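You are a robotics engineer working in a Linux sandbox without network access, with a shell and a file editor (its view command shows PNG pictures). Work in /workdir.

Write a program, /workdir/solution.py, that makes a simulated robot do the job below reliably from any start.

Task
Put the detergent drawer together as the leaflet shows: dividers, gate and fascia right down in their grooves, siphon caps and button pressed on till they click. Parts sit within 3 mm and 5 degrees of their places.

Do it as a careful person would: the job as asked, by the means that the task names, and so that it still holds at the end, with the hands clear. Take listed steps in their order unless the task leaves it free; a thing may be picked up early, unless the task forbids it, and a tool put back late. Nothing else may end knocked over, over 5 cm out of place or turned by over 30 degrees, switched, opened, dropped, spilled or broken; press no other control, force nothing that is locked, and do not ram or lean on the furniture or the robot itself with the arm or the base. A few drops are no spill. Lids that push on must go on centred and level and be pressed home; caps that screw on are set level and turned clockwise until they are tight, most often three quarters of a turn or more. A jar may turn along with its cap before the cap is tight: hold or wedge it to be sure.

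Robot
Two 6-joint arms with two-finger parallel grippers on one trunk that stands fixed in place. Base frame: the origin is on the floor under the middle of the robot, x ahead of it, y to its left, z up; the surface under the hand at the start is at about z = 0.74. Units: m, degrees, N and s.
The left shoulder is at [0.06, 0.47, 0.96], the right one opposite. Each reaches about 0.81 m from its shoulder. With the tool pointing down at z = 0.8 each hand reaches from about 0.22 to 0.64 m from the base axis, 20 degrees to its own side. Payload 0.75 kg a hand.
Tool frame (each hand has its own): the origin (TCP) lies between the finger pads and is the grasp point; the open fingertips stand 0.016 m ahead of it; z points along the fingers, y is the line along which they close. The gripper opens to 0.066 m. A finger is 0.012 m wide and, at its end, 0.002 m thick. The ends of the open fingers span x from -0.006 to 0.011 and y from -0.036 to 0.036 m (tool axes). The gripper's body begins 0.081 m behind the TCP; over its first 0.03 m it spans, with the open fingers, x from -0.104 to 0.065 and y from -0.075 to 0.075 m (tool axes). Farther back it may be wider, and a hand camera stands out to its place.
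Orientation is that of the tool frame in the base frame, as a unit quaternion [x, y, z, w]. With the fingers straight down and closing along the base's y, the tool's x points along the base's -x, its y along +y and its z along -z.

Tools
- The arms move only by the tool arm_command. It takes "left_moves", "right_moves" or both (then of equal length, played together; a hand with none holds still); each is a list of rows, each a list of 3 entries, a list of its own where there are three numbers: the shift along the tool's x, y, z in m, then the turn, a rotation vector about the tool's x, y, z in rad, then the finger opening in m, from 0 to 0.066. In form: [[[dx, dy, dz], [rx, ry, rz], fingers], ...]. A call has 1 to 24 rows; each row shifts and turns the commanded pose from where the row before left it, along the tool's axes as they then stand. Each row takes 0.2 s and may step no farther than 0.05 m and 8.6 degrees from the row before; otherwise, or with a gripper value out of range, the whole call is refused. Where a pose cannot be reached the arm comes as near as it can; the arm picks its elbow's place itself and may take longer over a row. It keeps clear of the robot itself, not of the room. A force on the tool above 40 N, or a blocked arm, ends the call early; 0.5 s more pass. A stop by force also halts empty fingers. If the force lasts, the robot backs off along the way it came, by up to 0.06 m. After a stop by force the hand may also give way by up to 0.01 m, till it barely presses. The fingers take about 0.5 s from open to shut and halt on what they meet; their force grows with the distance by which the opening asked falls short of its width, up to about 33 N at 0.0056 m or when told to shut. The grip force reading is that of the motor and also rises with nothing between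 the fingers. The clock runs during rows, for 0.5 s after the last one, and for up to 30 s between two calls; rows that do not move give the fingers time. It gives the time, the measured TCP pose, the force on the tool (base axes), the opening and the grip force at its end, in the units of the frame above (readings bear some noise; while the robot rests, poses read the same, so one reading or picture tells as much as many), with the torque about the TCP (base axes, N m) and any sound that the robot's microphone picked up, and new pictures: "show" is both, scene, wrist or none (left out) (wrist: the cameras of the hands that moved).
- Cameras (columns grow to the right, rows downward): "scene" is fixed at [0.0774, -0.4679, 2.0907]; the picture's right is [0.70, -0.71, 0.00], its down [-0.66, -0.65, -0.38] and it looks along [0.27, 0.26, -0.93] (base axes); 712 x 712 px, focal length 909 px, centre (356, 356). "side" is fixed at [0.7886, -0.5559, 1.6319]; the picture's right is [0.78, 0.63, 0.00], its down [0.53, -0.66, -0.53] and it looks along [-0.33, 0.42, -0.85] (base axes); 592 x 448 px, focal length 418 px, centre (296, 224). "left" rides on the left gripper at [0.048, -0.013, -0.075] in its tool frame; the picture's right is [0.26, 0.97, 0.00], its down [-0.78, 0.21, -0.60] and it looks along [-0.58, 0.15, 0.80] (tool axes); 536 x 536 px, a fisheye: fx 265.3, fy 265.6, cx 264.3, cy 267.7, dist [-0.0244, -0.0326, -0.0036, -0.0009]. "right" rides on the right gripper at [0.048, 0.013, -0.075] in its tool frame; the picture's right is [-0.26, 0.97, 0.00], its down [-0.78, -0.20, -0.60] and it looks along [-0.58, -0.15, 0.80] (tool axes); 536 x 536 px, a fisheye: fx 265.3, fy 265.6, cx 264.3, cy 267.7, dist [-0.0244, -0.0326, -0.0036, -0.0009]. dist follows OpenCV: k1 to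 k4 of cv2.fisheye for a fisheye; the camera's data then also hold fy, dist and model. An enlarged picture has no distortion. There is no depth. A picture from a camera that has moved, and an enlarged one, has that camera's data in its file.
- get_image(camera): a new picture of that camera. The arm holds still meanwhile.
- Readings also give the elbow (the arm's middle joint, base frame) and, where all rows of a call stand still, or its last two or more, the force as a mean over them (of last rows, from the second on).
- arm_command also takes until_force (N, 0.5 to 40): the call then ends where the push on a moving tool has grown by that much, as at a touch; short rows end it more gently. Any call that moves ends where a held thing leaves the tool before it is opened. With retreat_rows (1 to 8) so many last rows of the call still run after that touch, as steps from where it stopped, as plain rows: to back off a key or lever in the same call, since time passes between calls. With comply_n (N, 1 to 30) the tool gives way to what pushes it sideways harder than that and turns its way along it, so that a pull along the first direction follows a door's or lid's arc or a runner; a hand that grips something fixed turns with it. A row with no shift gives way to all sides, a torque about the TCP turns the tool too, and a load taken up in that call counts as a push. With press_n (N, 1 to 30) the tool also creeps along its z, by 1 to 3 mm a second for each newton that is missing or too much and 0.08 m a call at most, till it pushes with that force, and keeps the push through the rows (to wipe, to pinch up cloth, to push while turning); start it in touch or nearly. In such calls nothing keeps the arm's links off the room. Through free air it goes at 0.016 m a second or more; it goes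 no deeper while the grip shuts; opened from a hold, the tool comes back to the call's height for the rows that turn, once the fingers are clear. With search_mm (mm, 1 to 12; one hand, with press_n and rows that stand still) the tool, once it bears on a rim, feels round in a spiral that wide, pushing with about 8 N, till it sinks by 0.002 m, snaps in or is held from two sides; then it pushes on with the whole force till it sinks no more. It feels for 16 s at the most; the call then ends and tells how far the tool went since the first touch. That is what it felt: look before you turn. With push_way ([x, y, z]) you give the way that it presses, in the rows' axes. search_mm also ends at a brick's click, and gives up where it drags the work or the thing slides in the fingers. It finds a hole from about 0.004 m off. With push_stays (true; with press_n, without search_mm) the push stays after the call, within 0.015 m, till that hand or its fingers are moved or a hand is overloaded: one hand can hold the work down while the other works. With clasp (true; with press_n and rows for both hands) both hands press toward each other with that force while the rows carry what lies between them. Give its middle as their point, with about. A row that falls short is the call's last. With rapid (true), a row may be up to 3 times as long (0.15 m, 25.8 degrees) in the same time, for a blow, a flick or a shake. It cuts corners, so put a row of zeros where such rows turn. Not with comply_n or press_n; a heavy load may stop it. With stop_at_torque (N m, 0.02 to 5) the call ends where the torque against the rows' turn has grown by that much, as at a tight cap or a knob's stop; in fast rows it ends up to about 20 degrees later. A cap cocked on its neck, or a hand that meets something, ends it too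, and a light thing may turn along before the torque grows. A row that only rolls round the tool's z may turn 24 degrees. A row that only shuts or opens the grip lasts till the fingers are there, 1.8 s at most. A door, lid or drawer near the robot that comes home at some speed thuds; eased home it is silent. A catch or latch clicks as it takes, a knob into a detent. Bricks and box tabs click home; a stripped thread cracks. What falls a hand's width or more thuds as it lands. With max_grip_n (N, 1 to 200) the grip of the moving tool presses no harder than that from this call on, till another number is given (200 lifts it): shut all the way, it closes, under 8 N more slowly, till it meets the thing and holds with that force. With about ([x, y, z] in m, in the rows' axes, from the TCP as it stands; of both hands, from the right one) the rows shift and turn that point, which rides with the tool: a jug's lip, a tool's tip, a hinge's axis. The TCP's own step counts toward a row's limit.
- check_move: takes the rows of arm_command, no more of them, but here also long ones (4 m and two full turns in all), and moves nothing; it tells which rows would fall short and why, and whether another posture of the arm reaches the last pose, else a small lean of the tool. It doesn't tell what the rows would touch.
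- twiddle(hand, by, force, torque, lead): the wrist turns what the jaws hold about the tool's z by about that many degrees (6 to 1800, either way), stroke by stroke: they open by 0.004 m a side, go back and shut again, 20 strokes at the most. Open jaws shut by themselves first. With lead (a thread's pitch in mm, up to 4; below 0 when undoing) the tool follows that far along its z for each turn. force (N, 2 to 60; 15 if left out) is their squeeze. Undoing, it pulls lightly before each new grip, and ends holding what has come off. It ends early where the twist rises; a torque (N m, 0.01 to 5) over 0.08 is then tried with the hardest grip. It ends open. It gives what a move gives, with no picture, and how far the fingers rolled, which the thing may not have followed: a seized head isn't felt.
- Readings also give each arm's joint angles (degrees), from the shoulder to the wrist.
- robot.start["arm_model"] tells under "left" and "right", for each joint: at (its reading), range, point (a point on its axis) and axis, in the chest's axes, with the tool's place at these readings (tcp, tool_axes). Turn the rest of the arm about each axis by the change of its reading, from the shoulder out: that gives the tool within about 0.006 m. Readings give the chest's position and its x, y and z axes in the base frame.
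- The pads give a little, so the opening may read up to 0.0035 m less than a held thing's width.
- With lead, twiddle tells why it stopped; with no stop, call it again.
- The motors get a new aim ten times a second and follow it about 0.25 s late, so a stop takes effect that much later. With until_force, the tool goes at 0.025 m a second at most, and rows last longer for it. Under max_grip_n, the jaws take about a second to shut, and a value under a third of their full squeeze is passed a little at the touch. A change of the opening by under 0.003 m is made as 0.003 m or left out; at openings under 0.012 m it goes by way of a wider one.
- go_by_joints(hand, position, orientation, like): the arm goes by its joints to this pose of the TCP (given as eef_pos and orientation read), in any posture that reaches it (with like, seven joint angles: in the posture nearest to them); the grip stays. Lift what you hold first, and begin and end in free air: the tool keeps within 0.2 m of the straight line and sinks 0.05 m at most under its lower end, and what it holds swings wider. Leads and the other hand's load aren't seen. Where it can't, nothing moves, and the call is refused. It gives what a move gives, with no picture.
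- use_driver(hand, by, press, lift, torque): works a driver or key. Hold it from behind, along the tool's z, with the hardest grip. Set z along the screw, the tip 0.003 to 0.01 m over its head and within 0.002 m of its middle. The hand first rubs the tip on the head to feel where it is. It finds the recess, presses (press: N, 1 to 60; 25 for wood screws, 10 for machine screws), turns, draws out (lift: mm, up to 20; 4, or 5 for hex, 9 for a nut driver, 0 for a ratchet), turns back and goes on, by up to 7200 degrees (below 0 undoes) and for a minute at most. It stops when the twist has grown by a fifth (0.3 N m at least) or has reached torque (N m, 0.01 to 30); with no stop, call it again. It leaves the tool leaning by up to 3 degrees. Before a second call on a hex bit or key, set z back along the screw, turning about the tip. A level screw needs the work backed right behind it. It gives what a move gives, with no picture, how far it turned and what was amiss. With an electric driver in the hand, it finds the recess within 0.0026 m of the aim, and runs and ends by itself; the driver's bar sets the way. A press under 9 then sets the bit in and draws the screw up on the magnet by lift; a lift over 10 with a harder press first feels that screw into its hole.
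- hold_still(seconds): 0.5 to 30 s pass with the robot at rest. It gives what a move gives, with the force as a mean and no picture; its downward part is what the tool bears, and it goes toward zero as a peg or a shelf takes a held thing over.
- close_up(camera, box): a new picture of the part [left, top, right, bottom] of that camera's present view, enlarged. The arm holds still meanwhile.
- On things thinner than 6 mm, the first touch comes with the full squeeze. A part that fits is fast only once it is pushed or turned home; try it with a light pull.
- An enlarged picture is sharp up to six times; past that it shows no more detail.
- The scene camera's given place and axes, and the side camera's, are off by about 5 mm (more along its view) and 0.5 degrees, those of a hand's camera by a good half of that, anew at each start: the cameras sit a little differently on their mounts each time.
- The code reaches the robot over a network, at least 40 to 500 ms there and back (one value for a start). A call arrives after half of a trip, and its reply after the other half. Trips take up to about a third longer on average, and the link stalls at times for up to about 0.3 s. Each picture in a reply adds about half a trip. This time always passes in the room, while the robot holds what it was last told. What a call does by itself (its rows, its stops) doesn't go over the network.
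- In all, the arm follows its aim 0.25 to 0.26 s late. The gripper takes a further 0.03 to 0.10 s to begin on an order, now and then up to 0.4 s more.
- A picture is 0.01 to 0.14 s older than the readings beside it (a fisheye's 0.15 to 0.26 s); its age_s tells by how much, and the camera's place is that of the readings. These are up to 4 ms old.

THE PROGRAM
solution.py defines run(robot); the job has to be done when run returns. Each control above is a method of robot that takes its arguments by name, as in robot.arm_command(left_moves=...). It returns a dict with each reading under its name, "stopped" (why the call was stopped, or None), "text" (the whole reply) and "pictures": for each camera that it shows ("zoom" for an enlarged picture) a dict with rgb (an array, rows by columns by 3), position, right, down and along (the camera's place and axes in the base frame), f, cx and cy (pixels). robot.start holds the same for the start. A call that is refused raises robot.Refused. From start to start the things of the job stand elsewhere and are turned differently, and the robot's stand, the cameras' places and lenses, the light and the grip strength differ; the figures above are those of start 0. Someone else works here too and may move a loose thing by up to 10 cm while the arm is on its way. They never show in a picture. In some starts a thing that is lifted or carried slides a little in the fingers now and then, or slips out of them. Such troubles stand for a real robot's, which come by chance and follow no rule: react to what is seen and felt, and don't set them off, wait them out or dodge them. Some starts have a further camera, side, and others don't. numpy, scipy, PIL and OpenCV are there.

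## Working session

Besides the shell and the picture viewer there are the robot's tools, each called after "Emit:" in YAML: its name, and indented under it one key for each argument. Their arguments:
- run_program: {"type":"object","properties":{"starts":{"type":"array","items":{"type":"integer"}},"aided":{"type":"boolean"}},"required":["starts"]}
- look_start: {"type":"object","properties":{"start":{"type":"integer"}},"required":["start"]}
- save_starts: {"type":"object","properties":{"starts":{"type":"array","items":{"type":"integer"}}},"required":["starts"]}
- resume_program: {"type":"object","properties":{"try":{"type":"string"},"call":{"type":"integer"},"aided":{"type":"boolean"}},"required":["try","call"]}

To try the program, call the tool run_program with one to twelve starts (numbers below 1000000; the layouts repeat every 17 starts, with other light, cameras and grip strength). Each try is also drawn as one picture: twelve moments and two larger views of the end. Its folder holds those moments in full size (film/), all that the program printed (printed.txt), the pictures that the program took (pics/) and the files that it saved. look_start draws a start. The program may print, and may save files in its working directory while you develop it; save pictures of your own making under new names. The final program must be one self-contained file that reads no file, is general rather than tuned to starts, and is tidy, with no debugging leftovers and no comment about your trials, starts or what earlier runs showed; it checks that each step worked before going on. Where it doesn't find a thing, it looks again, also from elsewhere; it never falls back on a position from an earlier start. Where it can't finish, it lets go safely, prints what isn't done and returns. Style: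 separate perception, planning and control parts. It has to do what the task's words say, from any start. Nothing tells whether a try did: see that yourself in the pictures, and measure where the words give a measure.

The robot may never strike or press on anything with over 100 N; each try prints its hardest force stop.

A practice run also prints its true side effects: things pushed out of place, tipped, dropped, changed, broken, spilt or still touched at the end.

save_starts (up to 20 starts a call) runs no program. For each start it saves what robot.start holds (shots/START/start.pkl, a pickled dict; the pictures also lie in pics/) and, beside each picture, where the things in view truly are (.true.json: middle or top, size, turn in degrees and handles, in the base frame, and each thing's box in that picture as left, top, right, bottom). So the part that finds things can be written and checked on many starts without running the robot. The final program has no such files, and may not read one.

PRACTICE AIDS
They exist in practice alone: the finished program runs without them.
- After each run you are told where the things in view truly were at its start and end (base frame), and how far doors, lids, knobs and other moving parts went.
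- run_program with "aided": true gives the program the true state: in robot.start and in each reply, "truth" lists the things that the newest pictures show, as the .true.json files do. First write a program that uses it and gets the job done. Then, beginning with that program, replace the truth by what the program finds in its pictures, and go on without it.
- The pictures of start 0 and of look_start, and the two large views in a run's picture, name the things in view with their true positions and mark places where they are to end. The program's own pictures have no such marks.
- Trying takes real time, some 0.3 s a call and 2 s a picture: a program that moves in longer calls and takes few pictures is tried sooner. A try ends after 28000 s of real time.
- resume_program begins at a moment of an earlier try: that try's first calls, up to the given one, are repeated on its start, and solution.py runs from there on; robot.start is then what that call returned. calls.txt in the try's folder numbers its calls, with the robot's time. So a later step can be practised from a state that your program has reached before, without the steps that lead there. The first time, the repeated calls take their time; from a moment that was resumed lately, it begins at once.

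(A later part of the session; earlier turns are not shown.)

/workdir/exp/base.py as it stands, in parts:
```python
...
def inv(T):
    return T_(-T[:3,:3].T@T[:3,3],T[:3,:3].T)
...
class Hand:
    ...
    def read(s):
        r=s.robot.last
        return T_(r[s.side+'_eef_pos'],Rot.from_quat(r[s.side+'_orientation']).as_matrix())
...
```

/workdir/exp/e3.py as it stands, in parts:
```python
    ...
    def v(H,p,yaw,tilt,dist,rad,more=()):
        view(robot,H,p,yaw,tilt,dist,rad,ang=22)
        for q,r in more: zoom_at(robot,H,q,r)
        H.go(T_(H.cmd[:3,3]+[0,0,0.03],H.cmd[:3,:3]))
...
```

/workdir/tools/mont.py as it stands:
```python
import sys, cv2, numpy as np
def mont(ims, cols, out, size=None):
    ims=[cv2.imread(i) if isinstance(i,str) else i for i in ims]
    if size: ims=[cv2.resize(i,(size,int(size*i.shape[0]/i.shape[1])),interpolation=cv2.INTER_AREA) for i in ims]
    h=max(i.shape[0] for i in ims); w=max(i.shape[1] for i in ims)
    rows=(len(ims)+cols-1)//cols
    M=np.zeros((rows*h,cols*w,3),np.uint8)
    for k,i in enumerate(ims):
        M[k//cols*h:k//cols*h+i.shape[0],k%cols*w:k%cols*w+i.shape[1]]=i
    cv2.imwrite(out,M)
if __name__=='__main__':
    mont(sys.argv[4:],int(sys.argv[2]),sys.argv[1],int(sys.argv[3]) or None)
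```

View /workdir/view/a.png

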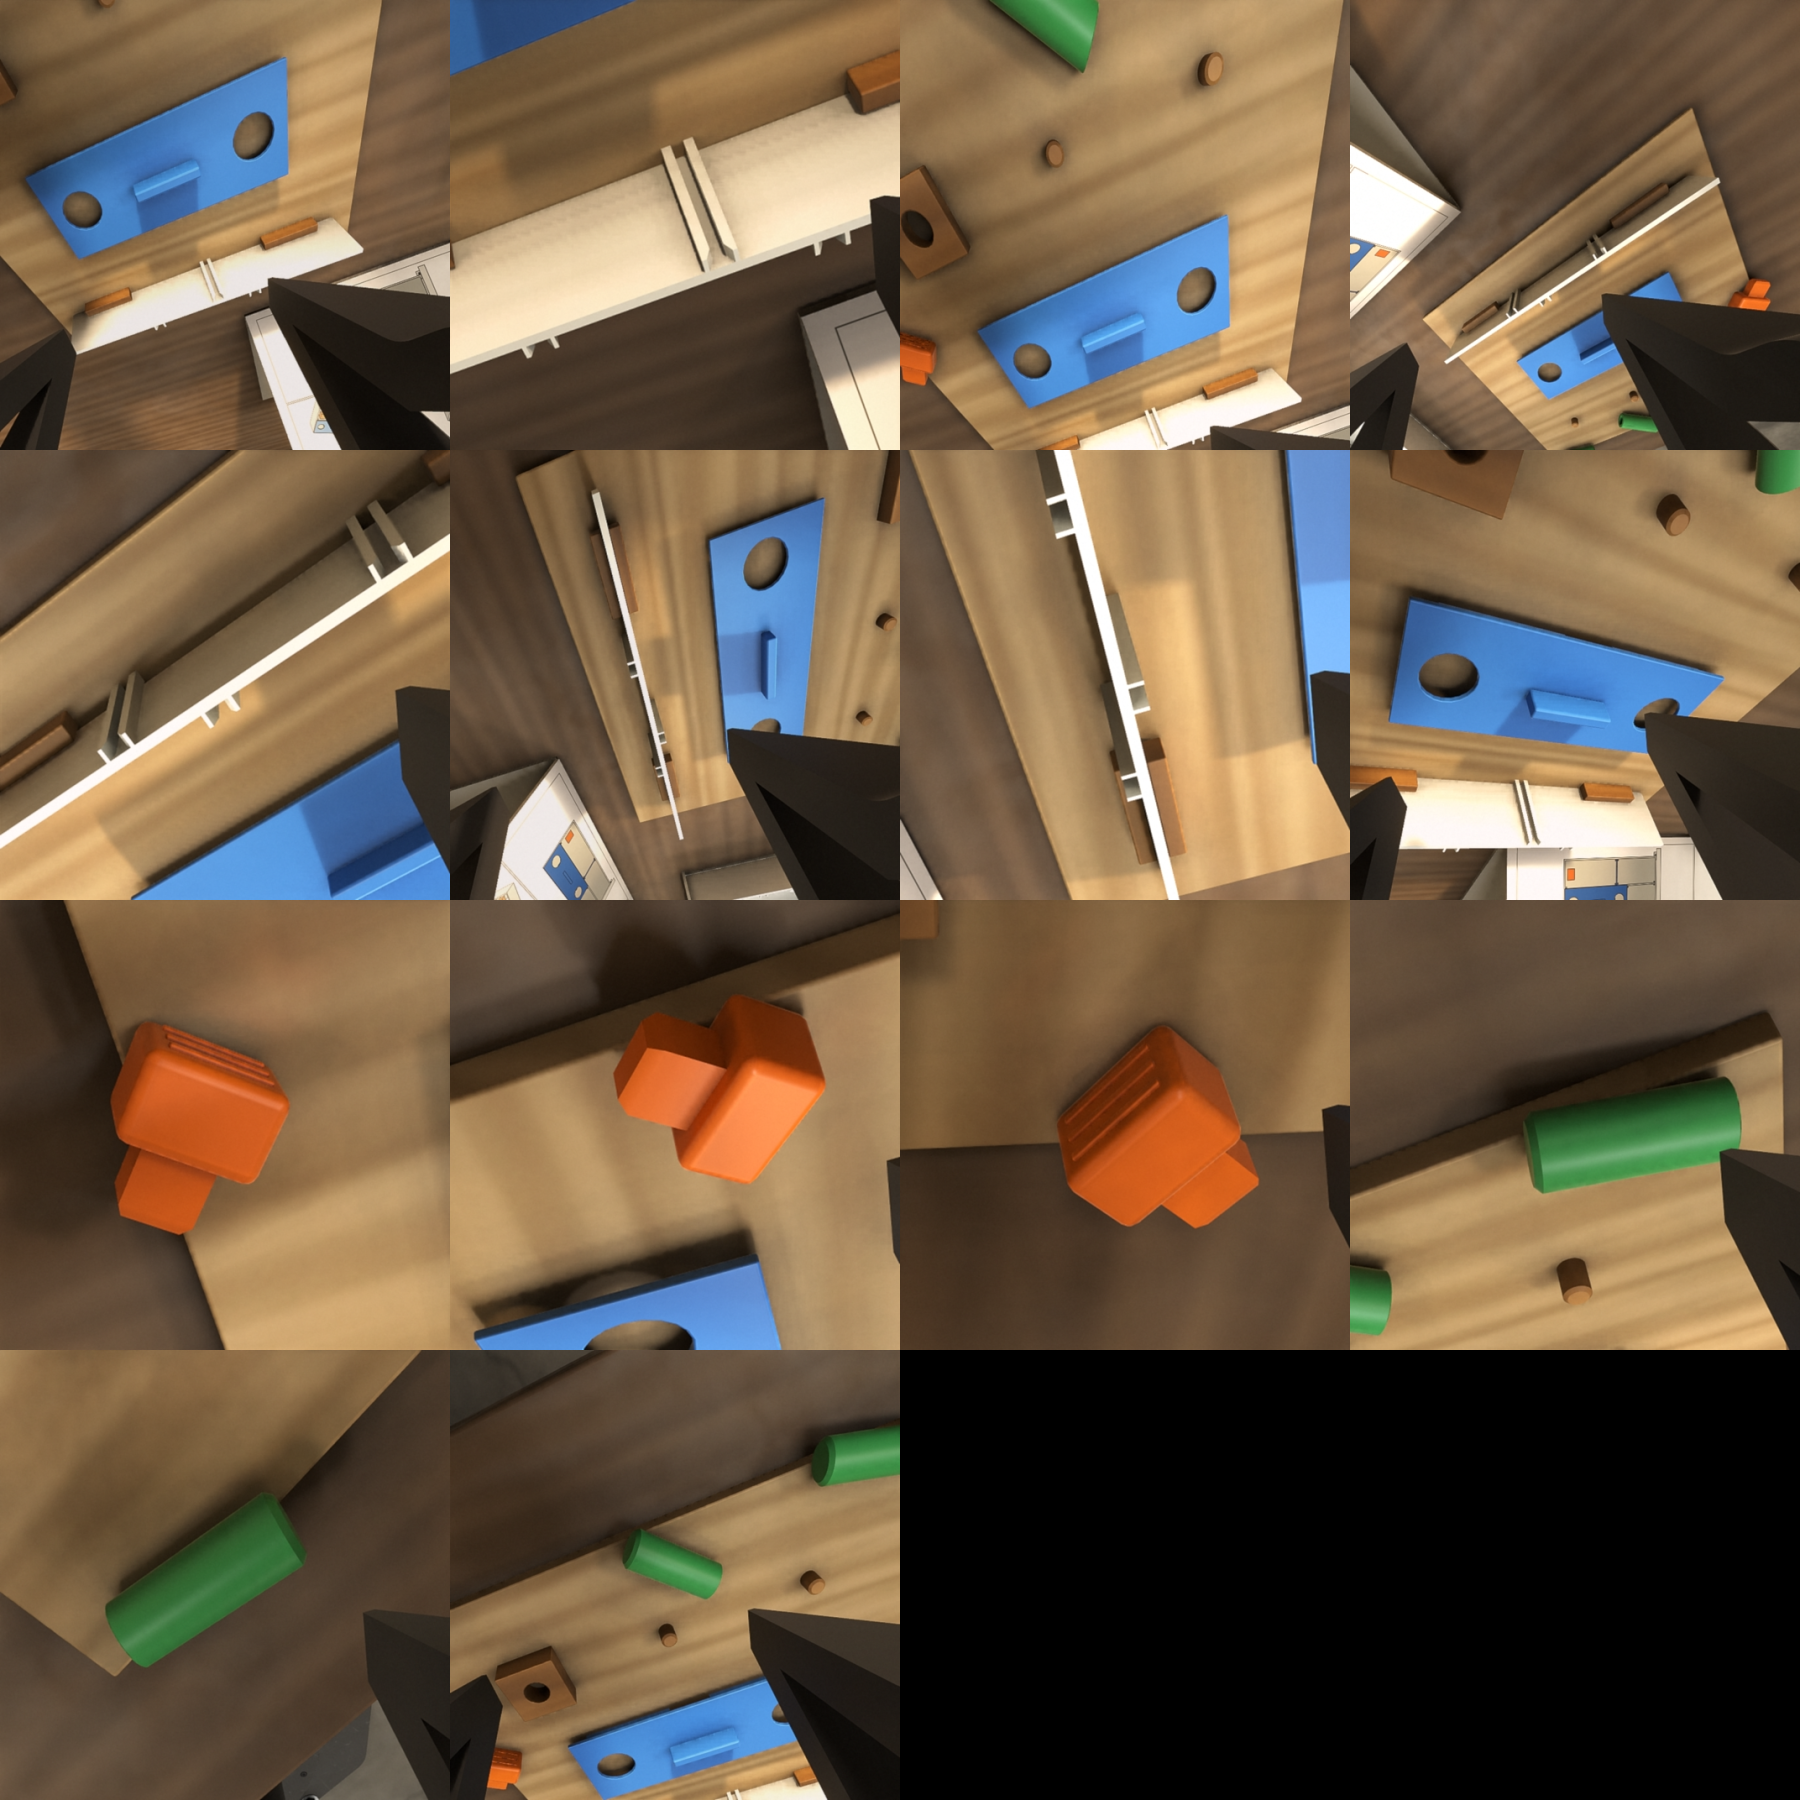

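View /workdir/view/b.png

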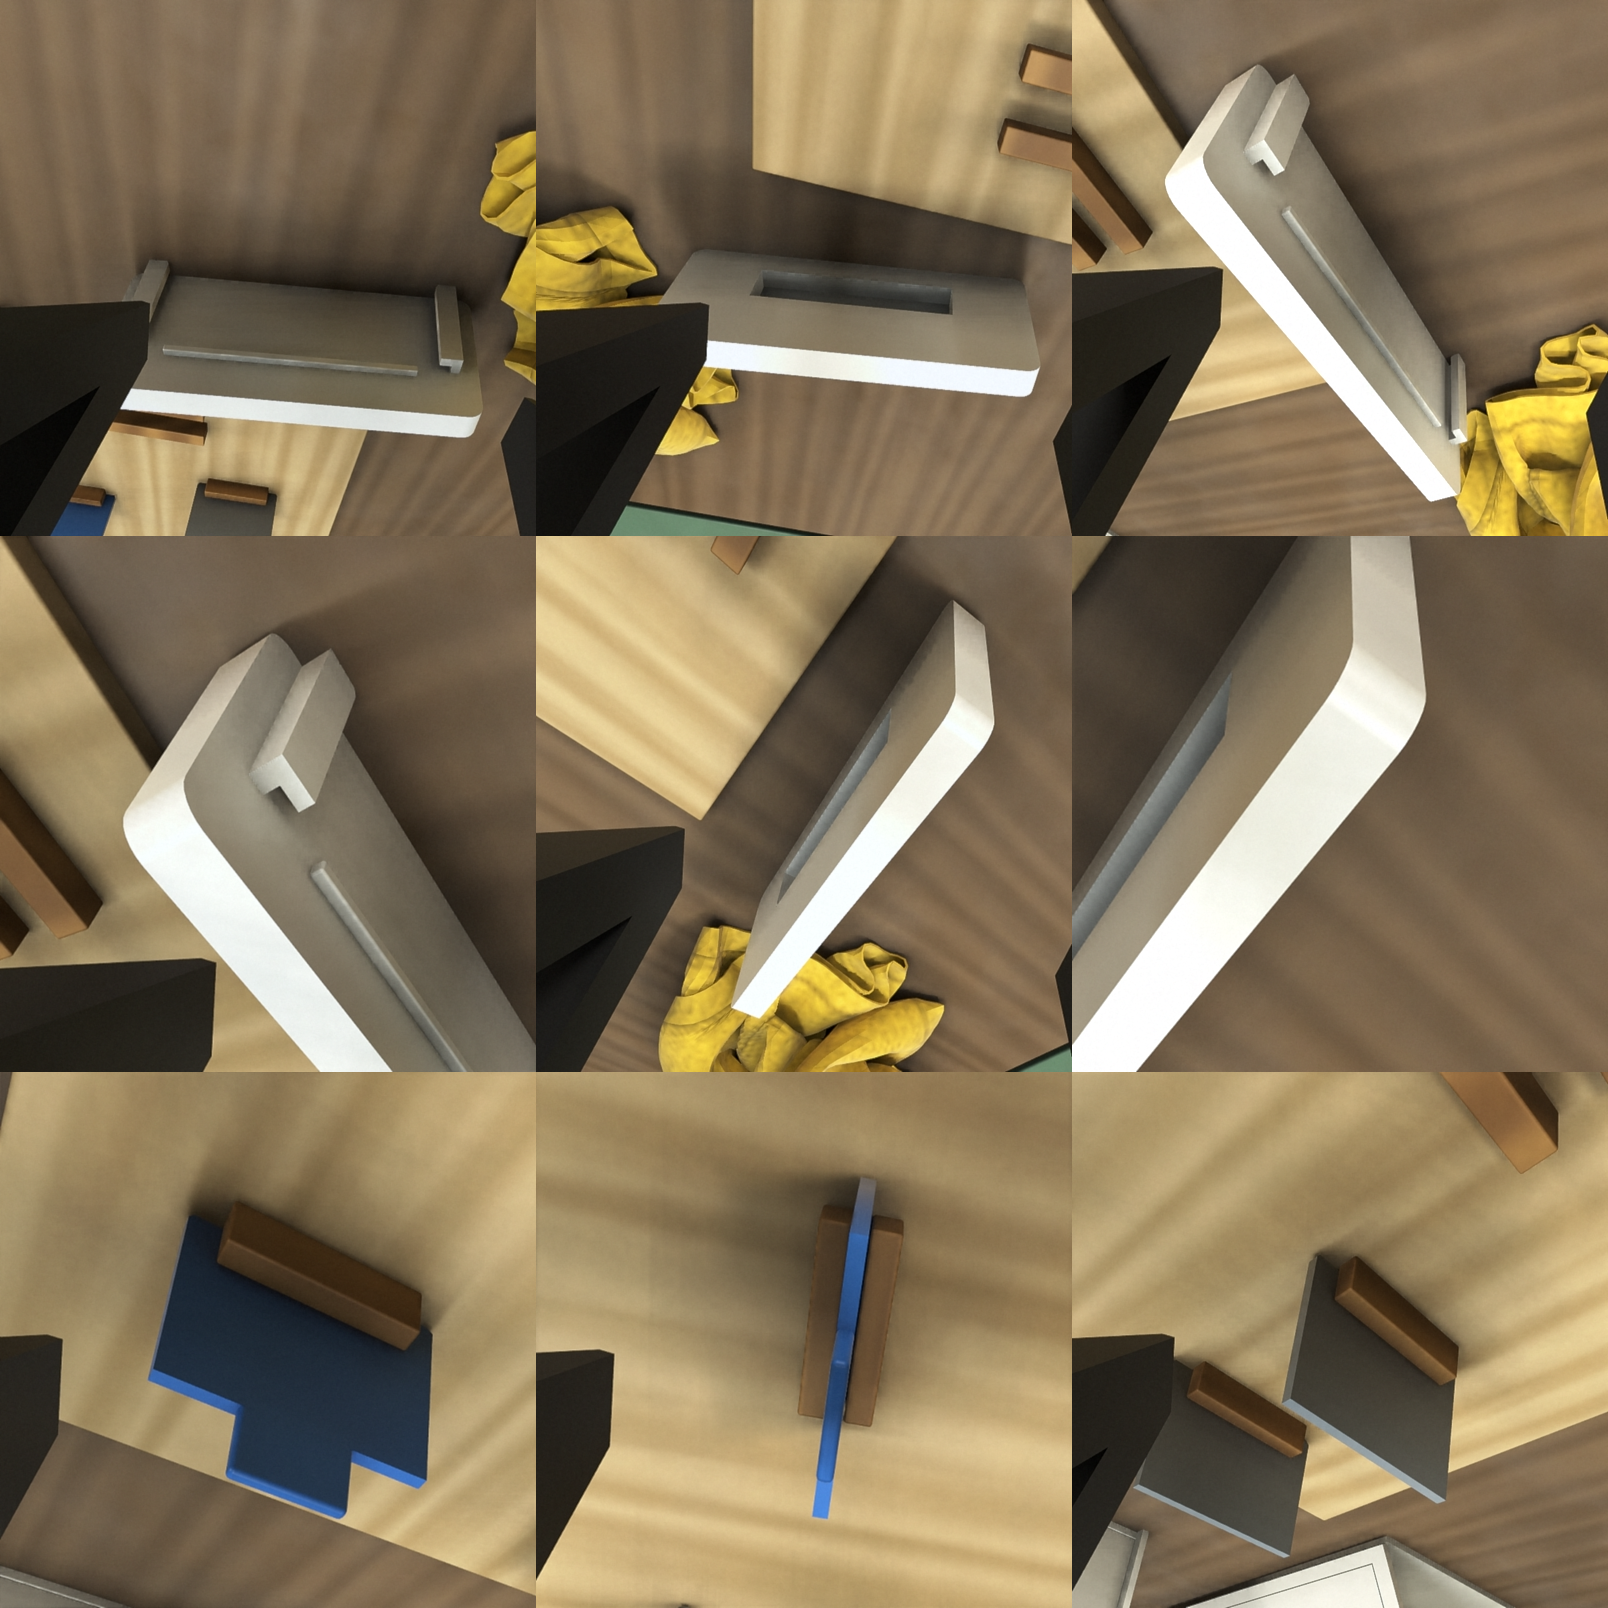

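```bash
cd /workdir; mkdir -p src; cat > src/10_geometry.py <<'E'
# ======================================================================================
# Geometry
# ======================================================================================

MM = 1e-3
X, Y, Z = np.eye(3)


def pose(position=(0, 0, 0), rotation=np.eye(3)):
    T = np.eye(4)
    T[:3, :3], T[:3, 3] = rotation, position
    return T


def inverse(T):
    return pose(-T[:3, :3].T @ T[:3, 3], T[:3, :3].T)


def exp_rot(vector):
    return cv2.Rodrigues(np.asarray(vector, float))[0]


def log_rot(R):
    return Rotation.from_matrix(R).as_rotvec()


def rot(axis, degrees):
    return exp_rot(np.asarray(axis, float) * np.radians(degrees))


def apply(T, points):
    return np.asarray(points, float) @ T[:3, :3].T + T[:3, 3]


def shifted(T, shift):
    return pose(T[:3, 3] + shift, T[:3, :3])


def turned(T, R, about):
    """T turned by R about a point, both given in the frame that T is given in."""
    return pose(about + R @ (T[:3, 3] - about), R @ T[:3, :3])


def nudged(T, step):
    """T moved by a shift and a rotation vector along its own axes."""
    return T @ pose(step[:3], exp_rot(step[3:]))


def difference(A, B):
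    """The step that nudges A onto B."""
    D = inverse(A) @ B
    return np.r_[D[:3, 3], log_rot(D[:3, :3])]


def gap(A, B):
    """Distance (m) and angle (degrees) between two poses."""
    step = difference(A, B)
    return norm(step[:3]), np.degrees(norm(step[3:]))


def between(A, B, share):
    return nudged(A, share * difference(A, B))


def unit(v):
    return v / (norm(v, axis=-1, keepdims=True) + 1e-12)


def wrap(degrees):
    return (degrees + 180.0) % 360.0 - 180.0


def heading(v):
    return np.degrees(np.arctan2(v[1], v[0]))


def flat_pose(x, y, z, yaw):
    return pose((x, y, z), rot(Z, yaw))


class Solid:
    """A convex piece of a shape, given by its corners in millimetres."""

    def __init__(self, corners, tone):
        self.corners = np.asarray(corners, float) * MM
        self.tone = tone
        hull = ConvexHull(self.corners / MM)
        planes, face_of = [], []
        for equation in hull.equations:
            same = [i for i, p in enumerate(planes) if np.abs(p - equation).max() < 1e-5]
            face_of.append(same[0] if same else len(planes))
            if not same:
                planes.append(equation)
        self.normals = np.array(planes)[:, :3]
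        self.offsets = -np.array(planes)[:, 3] * MM
        edges = {}
        for a, (simplex, neighbours) in enumerate(zip(hull.simplices, hull.neighbors)):
            for k, b in enumerate(neighbours):
                if face_of[a] < face_of[b]:
                    edges[tuple(sorted(np.delete(simplex, k)))] = (face_of[a], face_of[b])
        self.edges = np.array(list(edges))
        self.edge_faces = np.array(list(edges.values()))
        self.centre = (self.corners.min(0) + self.corners.max(0)) / 2
        self.radius = norm(self.corners - self.centre, axis=1).max()

    def cast(self, origin, rays):
        """Distance along each ray to this solid (inf for a miss) and the face that is hit."""
        slopes = rays @ self.normals.T
        room = self.offsets - self.normals @ origin
        slopes[np.abs(slopes) < 1e-12] = 1e-12
        t = room / slopes
        entering = np.where(slopes < 0, t, -np.inf)
        face = entering.argmax(1)
        near = entering[np.arange(len(rays)), face]
        far = np.where(slopes > 0, t, np.inf).min(1)
        return np.where((near < far) & (near > 0), near, np.inf), face

    def distance(self, points):
        """A lower bound of the distance from each point, negative inside."""
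        return (points @ self.normals.T - self.offsets).max(1)


def box(xs, ys, zs):
    return [(x, y, z) for x in xs for y in ys for z in zs]


def lathe(profile, x=0.0, y=0.0, sides=24):
    """Corners of a body of revolution about z from (radius, z) pairs."""
    angles = np.linspace(0, 2 * np.pi, sides, endpoint=False)
    return [(x + r * np.cos(a), y + r * np.sin(a), z) for r, z in profile for a in angles]
E
cat > src/00_head.py <<'E'
"""Puts the detergent drawer together as its leaflet shows."""

import itertools

import cv2
import numpy as np
from numpy.linalg import norm
from scipy import ndimage
from scipy.spatial import ConvexHull
from scipy.spatial.transform import Rotation
E
cat > src/30_edges.py <<'E'
# ======================================================================================
# Perception: fitting shapes to the edges in pictures
# ======================================================================================

TONES = ("other", "white", "blue", "green", "orange", "grey", "wood", "peg", "hole", "robot")
TONE = {name: i for i, name in enumerate(TONES)}
LIGHTNESS = np.array([0.33, 0.95, 0.45, 0.40, 0.50, 0.33, 0.62, 0.33, np.nan, np.nan])


class Frame:
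    """A pose relative to a parent frame (or the room), with how well it is known."""

    def __init__(self, T, parent=None, spread=None):
        self.T, self.parent = T.copy(), parent
        self.expected, self.information = None, None
        if spread is not None:
            self.expect(spread)

    def expect(self, spread, T=None):
        """Lets fits move the frame; spread is in mm and degrees along its own axes."""
        if T is not None:
            self.T = T.copy()
        sigma = np.asarray(spread, float) * np.repeat([MM, np.radians(1)], 3)
        self.expected, self.information = self.T.copy(), np.diag(sigma ** -2.0)

    def world(self):
        return self.T if self.parent is None else self.parent.world() @ self.T

    def chain(self):
        return [self] + (self.parent.chain() if self.parent else [])


class Body:
    """Solids that ride on a frame."""

    def __init__(self, solids, frame):
        self.solids, self.frame = solids, frame


class View:
    """One undistorted picture, and the frame of the camera that took it."""

    def __init__(self, picture, frame):
        self.frame, self.f = frame, picture["f"]
        self.centre = np.array([picture["cx"], picture["cy"]]) - 0.5
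        self.rgb = picture["rgb"]
        self.image = cv2.GaussianBlur(self.rgb.astype(np.float32), (0, 0), 0.7)
        self.size = np.array(self.rgb.shape[1::-1])
        self.blockers = []

    def project(self, points):
        local = apply(inverse(self.frame.world()), points)
        return local[..., :2] / np.maximum(local[..., 2:], 1e-3) * self.f + self.centre

    def rays(self, pixels):
        plane = (np.asarray(pixels, float) - self.centre) / self.f
        local = np.concatenate([plane, np.ones(plane.shape[:-1] + (1,))], -1)
        return unit(local) @ self.frame.world()[:3, :3].T

    def contains(self, pixels, margin=2):
        return ((pixels >= margin) & (pixels <= self.size - 1 - margin)).all(-1)

    def sample(self, pixels, image=None):
        image = self.image if image is None else image
        grid = pixels.reshape(len(pixels), -1, 2).astype(np.float32)
        values = cv2.remap(image, grid[..., 0], grid[..., 1], cv2.INTER_LINEAR,
                           borderMode=cv2.BORDER_REPLICATE)
        return values.reshape(pixels.shape[:-1] + image.shape[2:])


def cast(bodies, origin, rays):
    """What each ray meets first: distance, tone, surface normal and the body's index."""
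    depth = np.full(len(rays), np.inf)
    tone, owner = np.zeros(len(rays), int), np.full(len(rays), -1)
    normal = np.tile(Z, (len(rays), 1))
    for index, body in enumerate(bodies):
        T = body.frame.world()
        local_origin, local_rays = apply(inverse(T), origin), rays @ T[:3, :3]
        for solid in body.solids:
            towards = solid.centre - local_origin
            slack = towards @ towards - solid.radius ** 2
            close = np.flatnonzero(local_rays @ towards >= np.sqrt(slack) if slack > 0
                                   else np.ones(len(rays), bool))
            if not len(close):
                continue
            t, face = solid.cast(local_origin, local_rays[close])
            nearer = t < depth[close]
            hit = close[nearer]
            depth[hit], tone[hit], owner[hit] = t[nearer], TONE[solid.tone], index
            normal[hit] = solid.normals[face[nearer]] @ T[:3, :3].T
    return depth, tone, normal, owner


def tone_match(tone, colours):
    """How well colours (..., 3) suit the tones of their rows, from 0 to 1."""
    r, g, b = np.moveaxis(colours + 6.0, -1, 0)

    def above(value, low, high):
        return np.clip((value - low) / (high - low), 0, 1)

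    blue = above(b / r, 1.15, 1.5)
    green = above(g / np.maximum(r, b), 1.08, 1.3)
    orange = above(r / g, 1.5, 1.8) * above(r / b, 2.4, 3.2)
    plain = 1 - np.maximum(np.maximum(blue, green), orange)
    pale = above(b / r, 0.55, 0.75)
    by_tone = {"blue": blue, "green": green, "orange": orange, "grey": plain * pale,
               "white": plain * (0.3 + 0.7 * pale) * above(g, 35, 70),
               "wood": plain * (1 - above(b / r, 0.72, 0.9))}
    match = np.ones(r.shape)
    for name, value in by_tone.items():
        rows = tone == TONE[name]
        match[rows] = value[rows]
    return match


class Edges:
    """Points on the edges of a body that a view should show, and what the view has there."""

    def __init__(self, view, body, bodies, spacing, reach):
        self.view, self.body = view, body
        self._choose_points(spacing)
        if len(self.points):
            self._keep_visible([b for b in bodies if b is not body] + view.blockers, reach)
        if len(self.points):
            self._read_profiles(reach)

    def _choose_points(self, spacing):
        view, T = self.view, self.body.frame.world()
        eye = apply(inverse(T), view.frame.world()[:3, 3])
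        ends, source = [], []
        for number, solid in enumerate(self.body.solids):
            facing = (solid.normals @ eye > solid.offsets)[solid.edge_faces]
            pair = solid.normals[solid.edge_faces]
            sharp = (pair[:, 0] * pair[:, 1]).sum(1) < 0.85
            shown = np.flatnonzero((facing[:, 0] != facing[:, 1]) | (facing.all(1) & sharp))
            ends.append(solid.corners[solid.edges[shown]])
            source.append(np.c_[np.full(len(shown), number), shown])
        ends, source = np.concatenate(ends), np.concatenate(source)
        pixels = view.project(apply(T, ends))
        length = np.minimum(norm(pixels[:, 1] - pixels[:, 0], axis=1), 2500)
        counts = np.round(np.where(length > 2.5, np.maximum(length / spacing, 1), 0)).astype(int)
        edge = np.repeat(np.arange(len(ends)), counts)
        rank = np.arange(len(edge)) - np.repeat(np.cumsum(counts) - counts, counts)
        self.share, self.source = (rank + 0.5) / counts[edge], source[edge]
        along = ends[edge, 1] - ends[edge, 0]
        self.points = ends[edge, 0] + self.share[:, None] * along
        self.weight = np.minimum(length[edge] / counts[edge] / spacing, 1.0)
        self.pixels = view.project(apply(T, self.points))
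        tangent = unit(view.project(apply(T, self.points + 1e-4 * unit(along))) - self.pixels)
        self.normal = np.c_[-tangent[:, 1], tangent[:, 0]]
        ahead = apply(inverse(view.frame.world()) @ T, self.points)[:, 2] > 0.02
        self._keep(view.contains(self.pixels, 4) & ahead)

    def _keep(self, rows):
        for name in ("points", "pixels", "normal", "weight", "share", "source"):
            setattr(self, name, getattr(self, name)[rows])

    def _keep_visible(self, others, reach):
        view, count = self.view, len(self.points)
        eye = view.frame.world()[:3, 3]
        distance = norm(apply(self.body.frame.world(), self.points) - eye, axis=1)
        sides = np.concatenate([self.pixels - 0.25 * self.normal, self.pixels + 0.25 * self.normal])
        depth, tone, normal, owner = (a.reshape((2, count) + a.shape[1:]) for a in
                                      cast([self.body] + others, eye, view.rays(sides)))
        slack = np.maximum(0.4 * MM, 3 * distance / view.f)
        seen = (depth > distance - slack).all(0) & (owner == 0).any(0)
        step = (depth.max(0) > distance + 3 * slack)
        crease = (normal[0] * normal[1]).sum(1) < 0.85
        keep = seen & (step | crease | (tone[0] != tone[1])) & (tone != TONE["robot"]).all(0)
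        shade = LIGHTNESS[tone] * (0.6 + 0.4 * np.clip(normal[..., 2], 0, 1))
        contrast = np.nan_to_num(np.log(shade[1] / shade[0]))
        self._keep(keep)
        self.tones = tone[:, keep]
        self.polarity = np.where(np.abs(contrast) > 0.4, np.sign(contrast), 0)[keep]
        outline = self.tones[0] != self.tones[1]
        self.weight = self.weight * np.where(outline, 1.0, 0.5)
        self.outline = outline

    def _read_profiles(self, reach):
        view = self.view
        self.pitch = max(1.0, reach / 16)
        image = view.image if self.pitch < 1.5 else cv2.GaussianBlur(view.image, (0, 0), 0.5 * self.pitch)
        count = int(np.ceil(reach / self.pitch)) + 2
        offsets = np.arange(-count, count + 1) * self.pitch
        line = self.pixels[:, None] + offsets[:, None] * self.normal[:, None]
        tangent = np.c_[self.normal[:, 1], -self.normal[:, 0]][:, None] * 1.5 * self.pitch
        back, middle, ahead = (view.sample(line + k * tangent, image) for k in (-1, 0, 1))
        colours = (back + middle + ahead) / 3
        level = colours.mean(2)
        scale = 25.0 + (level[:, 1:-3] + level[:, 3:-1]) / 2
        change = (colours[:, 3:-1] - colours[:, 1:-3]) / scale[..., None]
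        lengthwise = norm((ahead - back)[:, 2:-2], axis=2) / scale / 1.5
        strength = np.maximum(norm(change, axis=2) - 1.5 * lengthwise, 0)
        wrong_way = change.sum(2) * self.polarity[:, None] < 0
        suits = (tone_match(self.tones[0], colours[:, :-4]) * tone_match(self.tones[1], colours[:, 4:]))
        for side, beyond in ((0, colours[:, 4:]), (1, colours[:, :-4])):
            vivid = np.isin(self.tones[side], [TONE[t] for t in ("blue", "green", "orange")]) & self.outline
            suits *= 1 - 0.8 * vivid[:, None] * tone_match(self.tones[side], beyond) ** 2 * (self.pitch > 1.5)
            wrong_way[vivid] = False
        slope = norm(colours[:, 3:-1] - colours[:, 1:-3], axis=2)
        left, centre, right = slope[:, :-2], slope[:, 1:-1], slope[:, 2:]
        peak = (centre > left) & (centre >= right)
        fine = 0.5 * (left - right) / np.minimum(left - 2 * centre + right, -1e-6)
        quality = strength ** 2 / (strength ** 2 + 0.12 ** 2) * (0.1 + 0.9 * suits)
        quality = (quality * np.where(wrong_way, 0.1, 1) * view.contains(line[:, 2:-2]))[:, 1:-1] * peak
        best = np.argsort(-quality, axis=1)[:, :5]
        self.quality = np.take_along_axis(quality, best, 1)
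        self.found = np.take_along_axis(offsets[3:-3] + self.pitch * np.clip(fine, -0.5, 0.5), best, 1)

    def offsets(self, T=None):
        """How far the points now lie, along their normals, from where they were laid out."""
        T = self.body.frame.world() if T is None else T
        return ((self.view.project(apply(T, self.points)) - self.pixels) * self.normal).sum(1)

    def pull(self, sigma):
        """For each point: how far its edge is away in pixels, and how much that is to be trusted."""
        miss = self.found - self.offsets()[:, None]
        belief = self.quality * np.exp(-0.5 * (miss / sigma) ** 2)
        total = belief.sum(1) + 1e-9
        return (belief * miss).sum(1) / total, self.weight * total / (total + 0.15)

    def support(self, sigma=1.0):
        """For each point, from 0 to 1, how clearly the picture has an edge right there."""
        miss = self.found - self.offsets()[:, None]
        return (self.quality * np.exp(-0.5 * (miss / sigma) ** 2)).max(1)

    def jacobian(self, frame):
        """Change of the offsets with a nudge of the frame."""
        sign = (frame in self.body.frame.chain()) - (frame in self.view.frame.chain())
        if not sign:
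            return np.zeros((len(self.points), 6))
        camera, F = self.view.frame.world(), frame.world()
        world = apply(self.body.frame.world(), self.points)
        local = apply(inverse(camera), world)
        depth = np.maximum(local[:, 2:], 1e-3)
        gradient = np.c_[self.normal, -(self.normal * local[:, :2]).sum(1, keepdims=True) / depth]
        gradient = (gradient * self.view.f / depth) @ camera[:3, :3].T @ F[:3, :3]
        return sign * np.c_[gradient, np.cross(apply(inverse(F), world), gradient)]


def lay_out(views, targets, others, spacing, reach):
    """Edges of all targets in all views; reach is in metres at the target."""
    result = []
    for view, body in itertools.product(views, targets):
        eye = view.frame.world()[:3, 3]
        distance = norm(apply(body.frame.world(), body.solids[0].centre) - eye)
        pixels = float(np.clip(reach * view.f / distance, 4, 110))
        edges = Edges(view, body, list(targets) + list(others), spacing, pixels)
        if len(edges.points):
            edges.reach = pixels
            result.append(edges)
    return result


def settle(groups, frames, shares):
    """Gauss-Newton steps that draw the edges onto what was found, over a shrinking range."""
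    size = 6 * len(frames)
    information = np.zeros((size, size))
    for share in shares:
        information, gradient = np.zeros((size, size)), np.zeros(size)
        for edges in groups:
            sigma = max(share * edges.reach, 0.9 * edges.pitch)
            miss, trust = edges.pull(sigma)
            J = np.hstack([edges.jacobian(frame) for frame in frames])
            trust = trust / (sigma ** 2 * max(1.0, trust.sum() / 60))
            information += (J * trust[:, None]).T @ J
            gradient += J.T @ (trust * miss)
        for k, frame in enumerate(frames):
            block = slice(6 * k, 6 * k + 6)
            information[block, block] += frame.information
            gradient[block] -= frame.information @ difference(frame.expected, frame.T)
        for frame, step in zip(frames, np.linalg.solve(information, gradient).reshape(-1, 6)):
            frame.T = nudged(frame.T, step)
    return information


def fit(views, targets, frames, others=(), reach=0.004):
    """Moves the frames till the targets' edges lie on those of the views, coarse to fine."""
    reaches = [reach]
    while reaches[-1] > 0.0011:
        reaches.append(reaches[-1] / 2.5)
    for r in reaches:
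        groups = lay_out(views, targets, others, 7 if r == reaches[-1] else 11, r)
        information = settle(groups, frames, (0.5, 0.5, 0.4, 0.3, 0.25, 0.2, 0.15, 0.15))
    return Fit(groups, frames, information)


class Fit:
    """The outcome of a fit."""

    def __init__(self, groups, frames, information):
        self.groups, self.frames = groups, frames
        self.covariance = np.linalg.inv(information)

    def amount(self, body):
        return sum(g.weight.sum() for g in self.groups if g.body is body)

    def score(self, body):
        """The share of the body's expected edges that the pictures bear out."""
        met = sum((g.weight * g.support(1.2 * g.pitch)).sum() for g in self.groups if g.body is body)
        return met / (self.amount(body) + 3)

    def spread(self, frame):
        k = 6 * self.frames.index(frame)
        return np.sqrt(np.diag(self.covariance)[k:k + 6]) / np.repeat([MM, np.radians(1)], 3)
E
cat > tools/dev.py <<'E'
import glob, json, os, sys, pickle
import numpy as np, cv2
np.set_printoptions(precision=3,suppress=True,linewidth=170)
def load_src(upto='99'):
    g={'__name__':'sol'}
    for f in sorted(glob.glob('/workdir/src/*.py')):
        if os.path.basename(f)[:2]<=upto: exec(compile(open(f).read(),f,'exec'),g)
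    return g
def pic(path):
    d=json.load(open(path[:-4]+'.json'));d['rgb']=cv2.imread(path)[:,:,::-1].copy();d['path']=path
    return d
def campose(p):
    T=np.eye(4);R=np.c_[p['right'],p['down'],p['along']];u,_,v=np.linalg.svd(R);T[:3,:3]=u@v;T[:3,3]=p['position'];return T
def draw(view,groups,scale=1,crop=None):
    im=cv2.resize(view.rgb[:,:,::-1],None,fx=scale,fy=scale,interpolation=cv2.INTER_CUBIC)
    for g in groups:
        if g.view is not view: continue
        T=g.body.frame.world();px=view.project(g.points@T[:3,:3].T+T[:3,3]);s=g.support(1.2*g.pitch)
        for p,q in zip(px,s):
            c=(0,200,0) if q>0.4 else (0,0,255)
            cv2.circle(im,tuple(int(v) for v in ((p+0.5)*scale-0.5)*16),int(16*max(1,scale*0.6)),c,-1,cv2.LINE_AA,4)
    return im
def readlog(run):
    out=[];f=open(run+'/log.pkl','rb')
    while True:
        try: out.append(pickle.load(f))
        except EOFError: return out
sys.path.insert(0,'/workdir/tools')
from mont import mont
E
cat > exp/m_drawer.py <<'E'
import sys;sys.path.insert(0,'/workdir/tools')
from dev import *
globals().update(load_src('39'))
P=dict(L=115,W=60,H=48,t=2.5,fl=3,g=1.9,rt=2,rd=4,rh=47,gm=2.8,mt=1.3,mh=4,xa=-37,xb=39,xg=-12,yl=0,p1=1,p2=77,py=30,pr=4,pr2=2.8,ph=33,pc=1.2,br=6.5,bh=5,sx=100,sy=-28,sa=8,sb=10,si=4.5,sj=6.5,sh=47,fw=63,ft=2,fh=47)
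def ribs(p,place):
    out=[]
    for s in (-1,1):
        a=[(u*s,d,z) for u in (p['g'],p['g']+p['rt']) for d in (0,p['rd']) for z in (p['fl'],p['rh']-p['mh'])]
        b=[(u*s,d,p['rh']-p['mh']) for u in (p['g'],p['g']+p['rt']) for d in (0,p['rd'])]+[(u*s,d,p['rh']) for u in (p['gm'],p['gm']+p['mt']) for d in (0,p['rd'])]
        out+=[[place(*q) for q in a],[place(*q) for q in b]]
    return out
def drawer(p):
    L,W,H,t=p['L'],p['W'],p['H'],p['t']
    S=[box((-L,L),(-W,W),(0,p['fl']))]
    for s in (-1,1):
        S+=[box((-L,L),(s*W,s*(W-t)),(p['fl'],H)),box((s*L,s*(L-t)),(t-W,W-t),(p['fl'],H)),box((-L,-L+p['ft']),(s*W,s*p['fw']),(0,p['fh']))]
        S+=ribs(p,lambda u,d,z:(s*(L-t-d),p['yl']+u,z))
    for x,s in ((p['xa'],1),(p['xb'],1),(p['xg'],-1)): S+=ribs(p,lambda u,d,z:(x+u,s*(W-t-d),z))
    for x in (p['p1'],p['p2']):
        S+=[lathe([(p['pr'],p['bh']),(p['pr'],p['ph']-p['pc']),(p['pr2'],p['ph'])],x,p['py']),lathe([(p['br'],p['fl']),(p['br'],p['bh'])],x,p['py'])]
    x,y=p['sx'],p['sy']
    for s in (-1,1):
        S+=[box((x+s*p['si'],x+s*p['sa']),(y-p['sb'],y+p['sb']),(p['fl'],p['sh'])),box((x-p['si'],x+p['si']),(y+s*p['sj'],y+s*p['sb']),(p['fl'],p['sh']))]
    return S
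if __name__=='__main__':
    files=sorted(glob.glob('runs/005_start3/pics/*zoom.png'))
    body=Body([Solid(s,'white') for s in drawer(P)],Frame(flat_pose(0.459,-0.142,0.74,178)))
    ims=[]
    for k in (2,3,5,6,7,10,11,14,15,17,19,20):
        p=pic(files[k]);v=View(p,Frame(campose(p),spread=(8,8,8,4,4,4)))
        r=fit([v],[body],[v.frame],reach=0.012)
        print(k,round(r.score(body),2),difference(v.frame.expected,v.frame.T)/np.repeat([MM,np.radians(1)],3))
        ims.append(draw(v,r.groups))
    mont(ims,4,'view/a.png',400)
E
time python3 exp/m_drawer.py
```

```text
real	0m0.390s
user	0m0.437s
sys	0m0.066s
```

View /workdir/view/a.png

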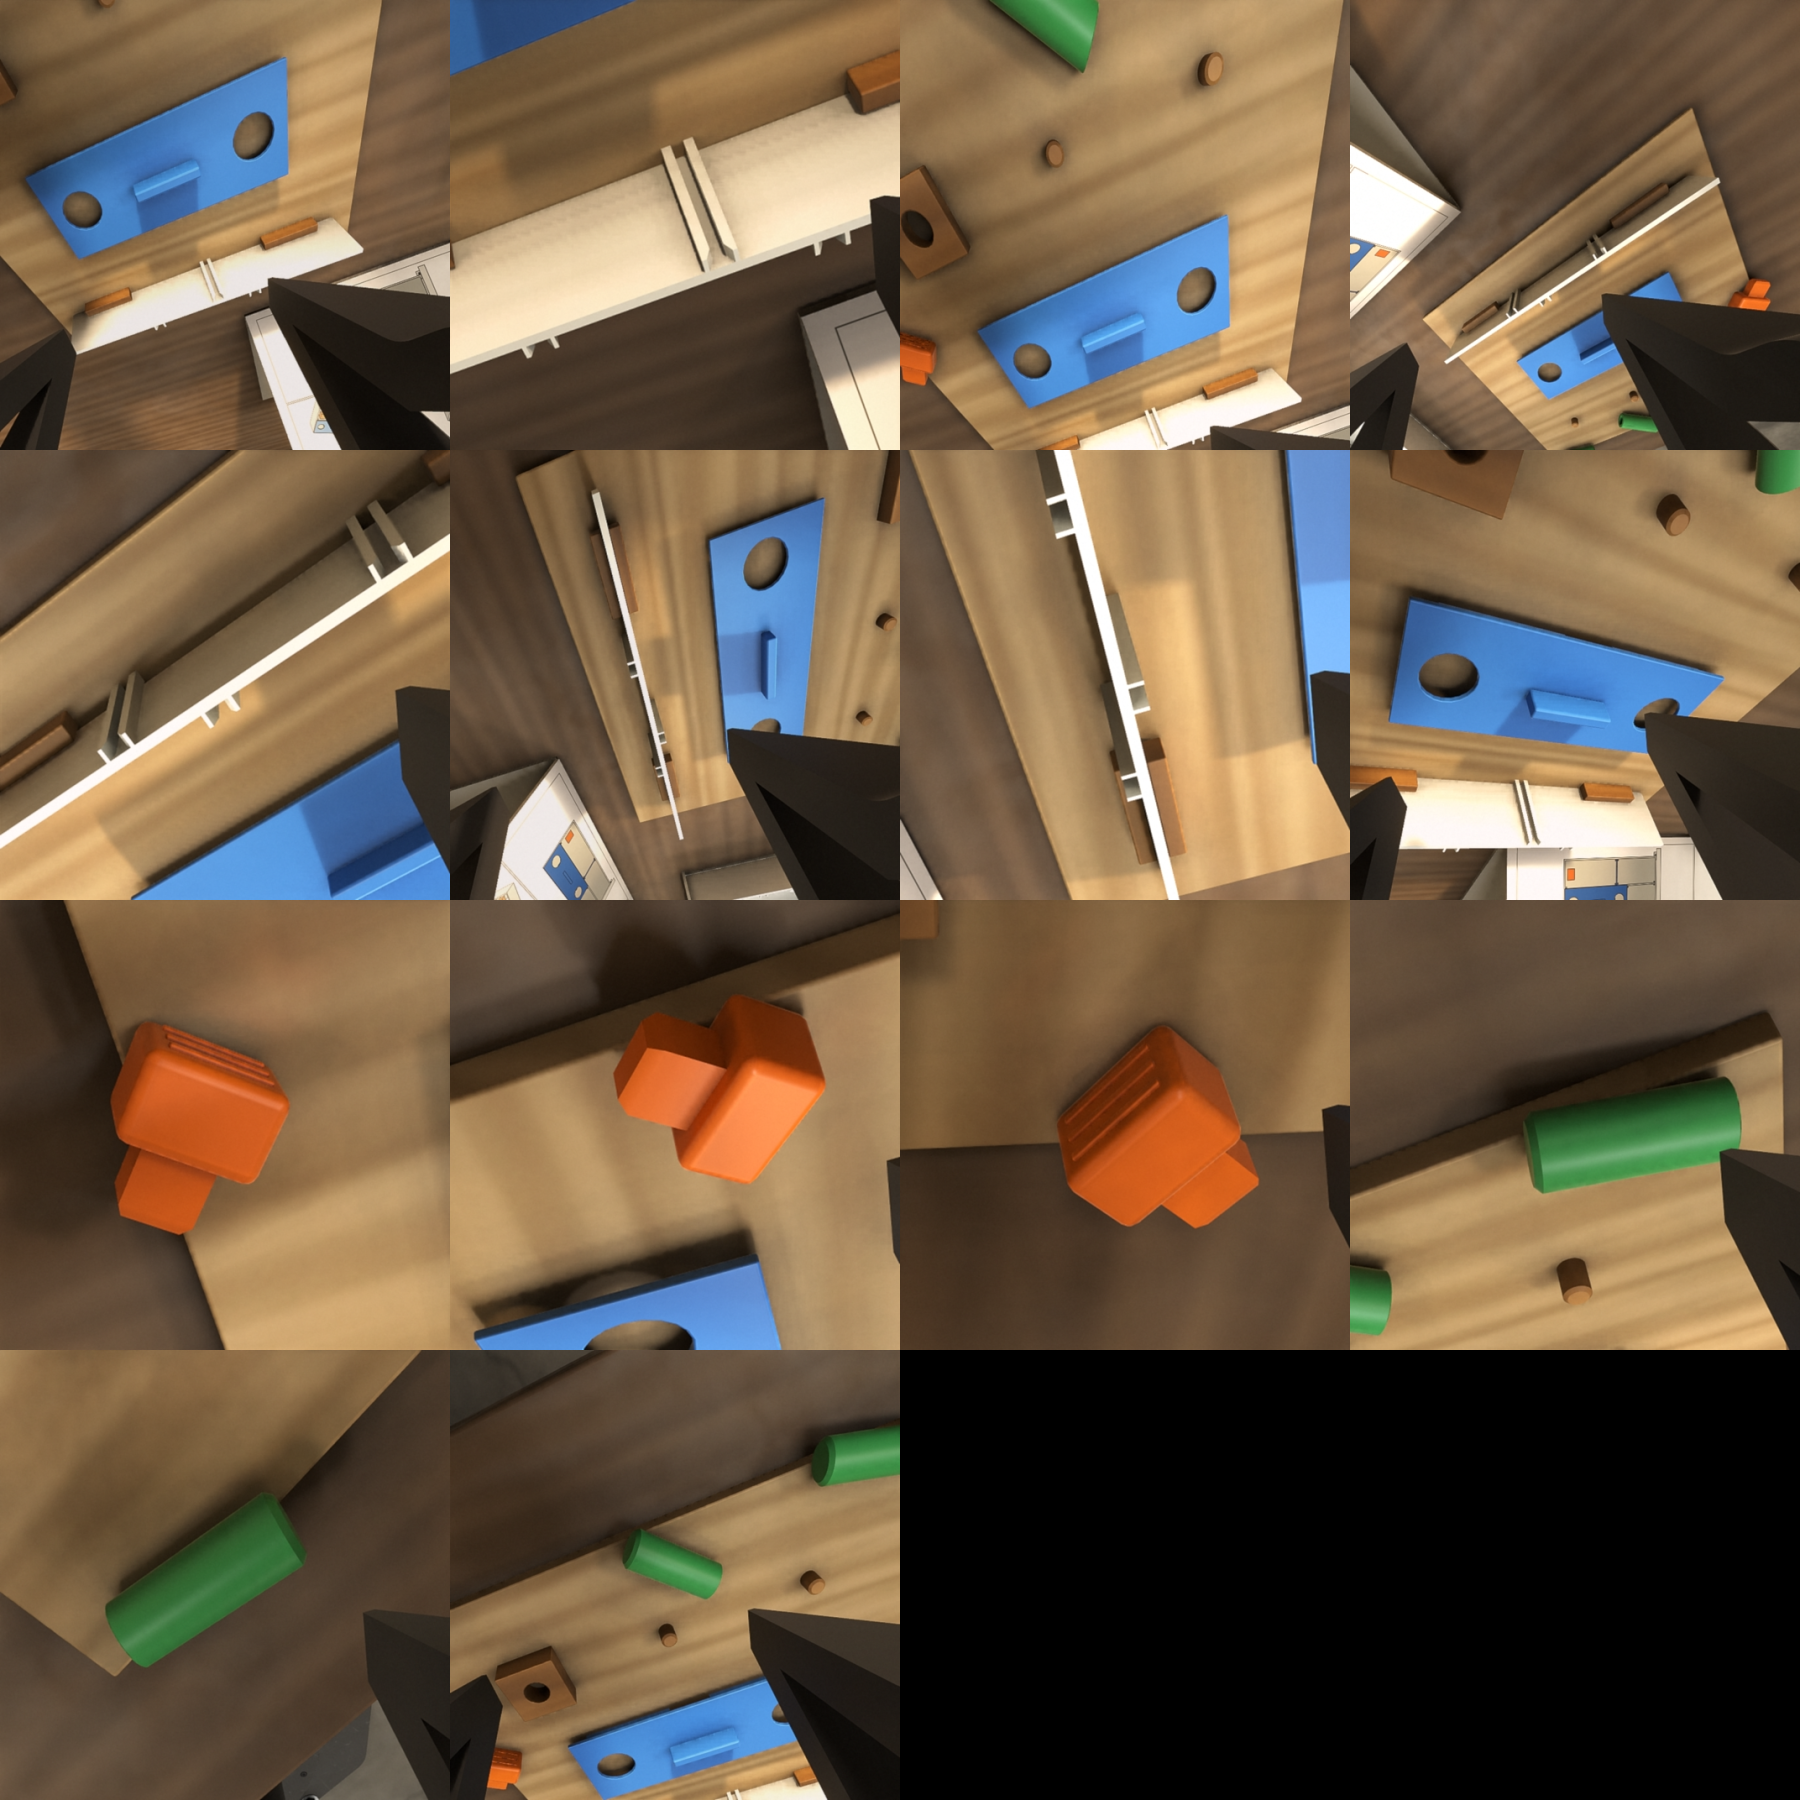

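```bash
cd /workdir; sed -i "s/    return g$/    g.pop('__name__');return g/" tools/dev.py; time python3 exp/m_drawer.py
```

```text
2 0.41 [ -3.855   4.116 -16.18    3.274  -0.417   3.987]
3 0.37 [ -2.54   11.728 -11.794   3.658  -0.363   4.07 ]
5 0.17 [23.78  -3.634  1.501 -0.543 -5.457  0.455]
6 0.5 [  2.168  -5.779 -16.155  -2.712   1.219   4.886]
7 0.45 [ -9.815  -3.749 -14.726  -2.723   1.351   4.96 ]
10 0.32 [ -2.664   3.166 -18.099   3.02   -0.737   4.178]
11 0.2 [14.622 -7.024 13.089  2.236 -4.17   1.473]
14 0.5 [ -2.105  -0.279 -15.383   0.089  -1.131   6.288]
15 0.52 [ -6.103   3.008 -12.266   0.252  -0.892   6.586]
17 0.2 [ -5.551  -4.985 -16.874  -0.952  -0.958   4.004]
19 0.45 [  6.56   -6.137 -12.702  -3.885  -1.59    3.193]
20 0.26 [ -9.353   3.825 -13.374   1.072   1.955   5.763]
real	0m1.081s
user	0m1.194s
sys	0m0.089s
```

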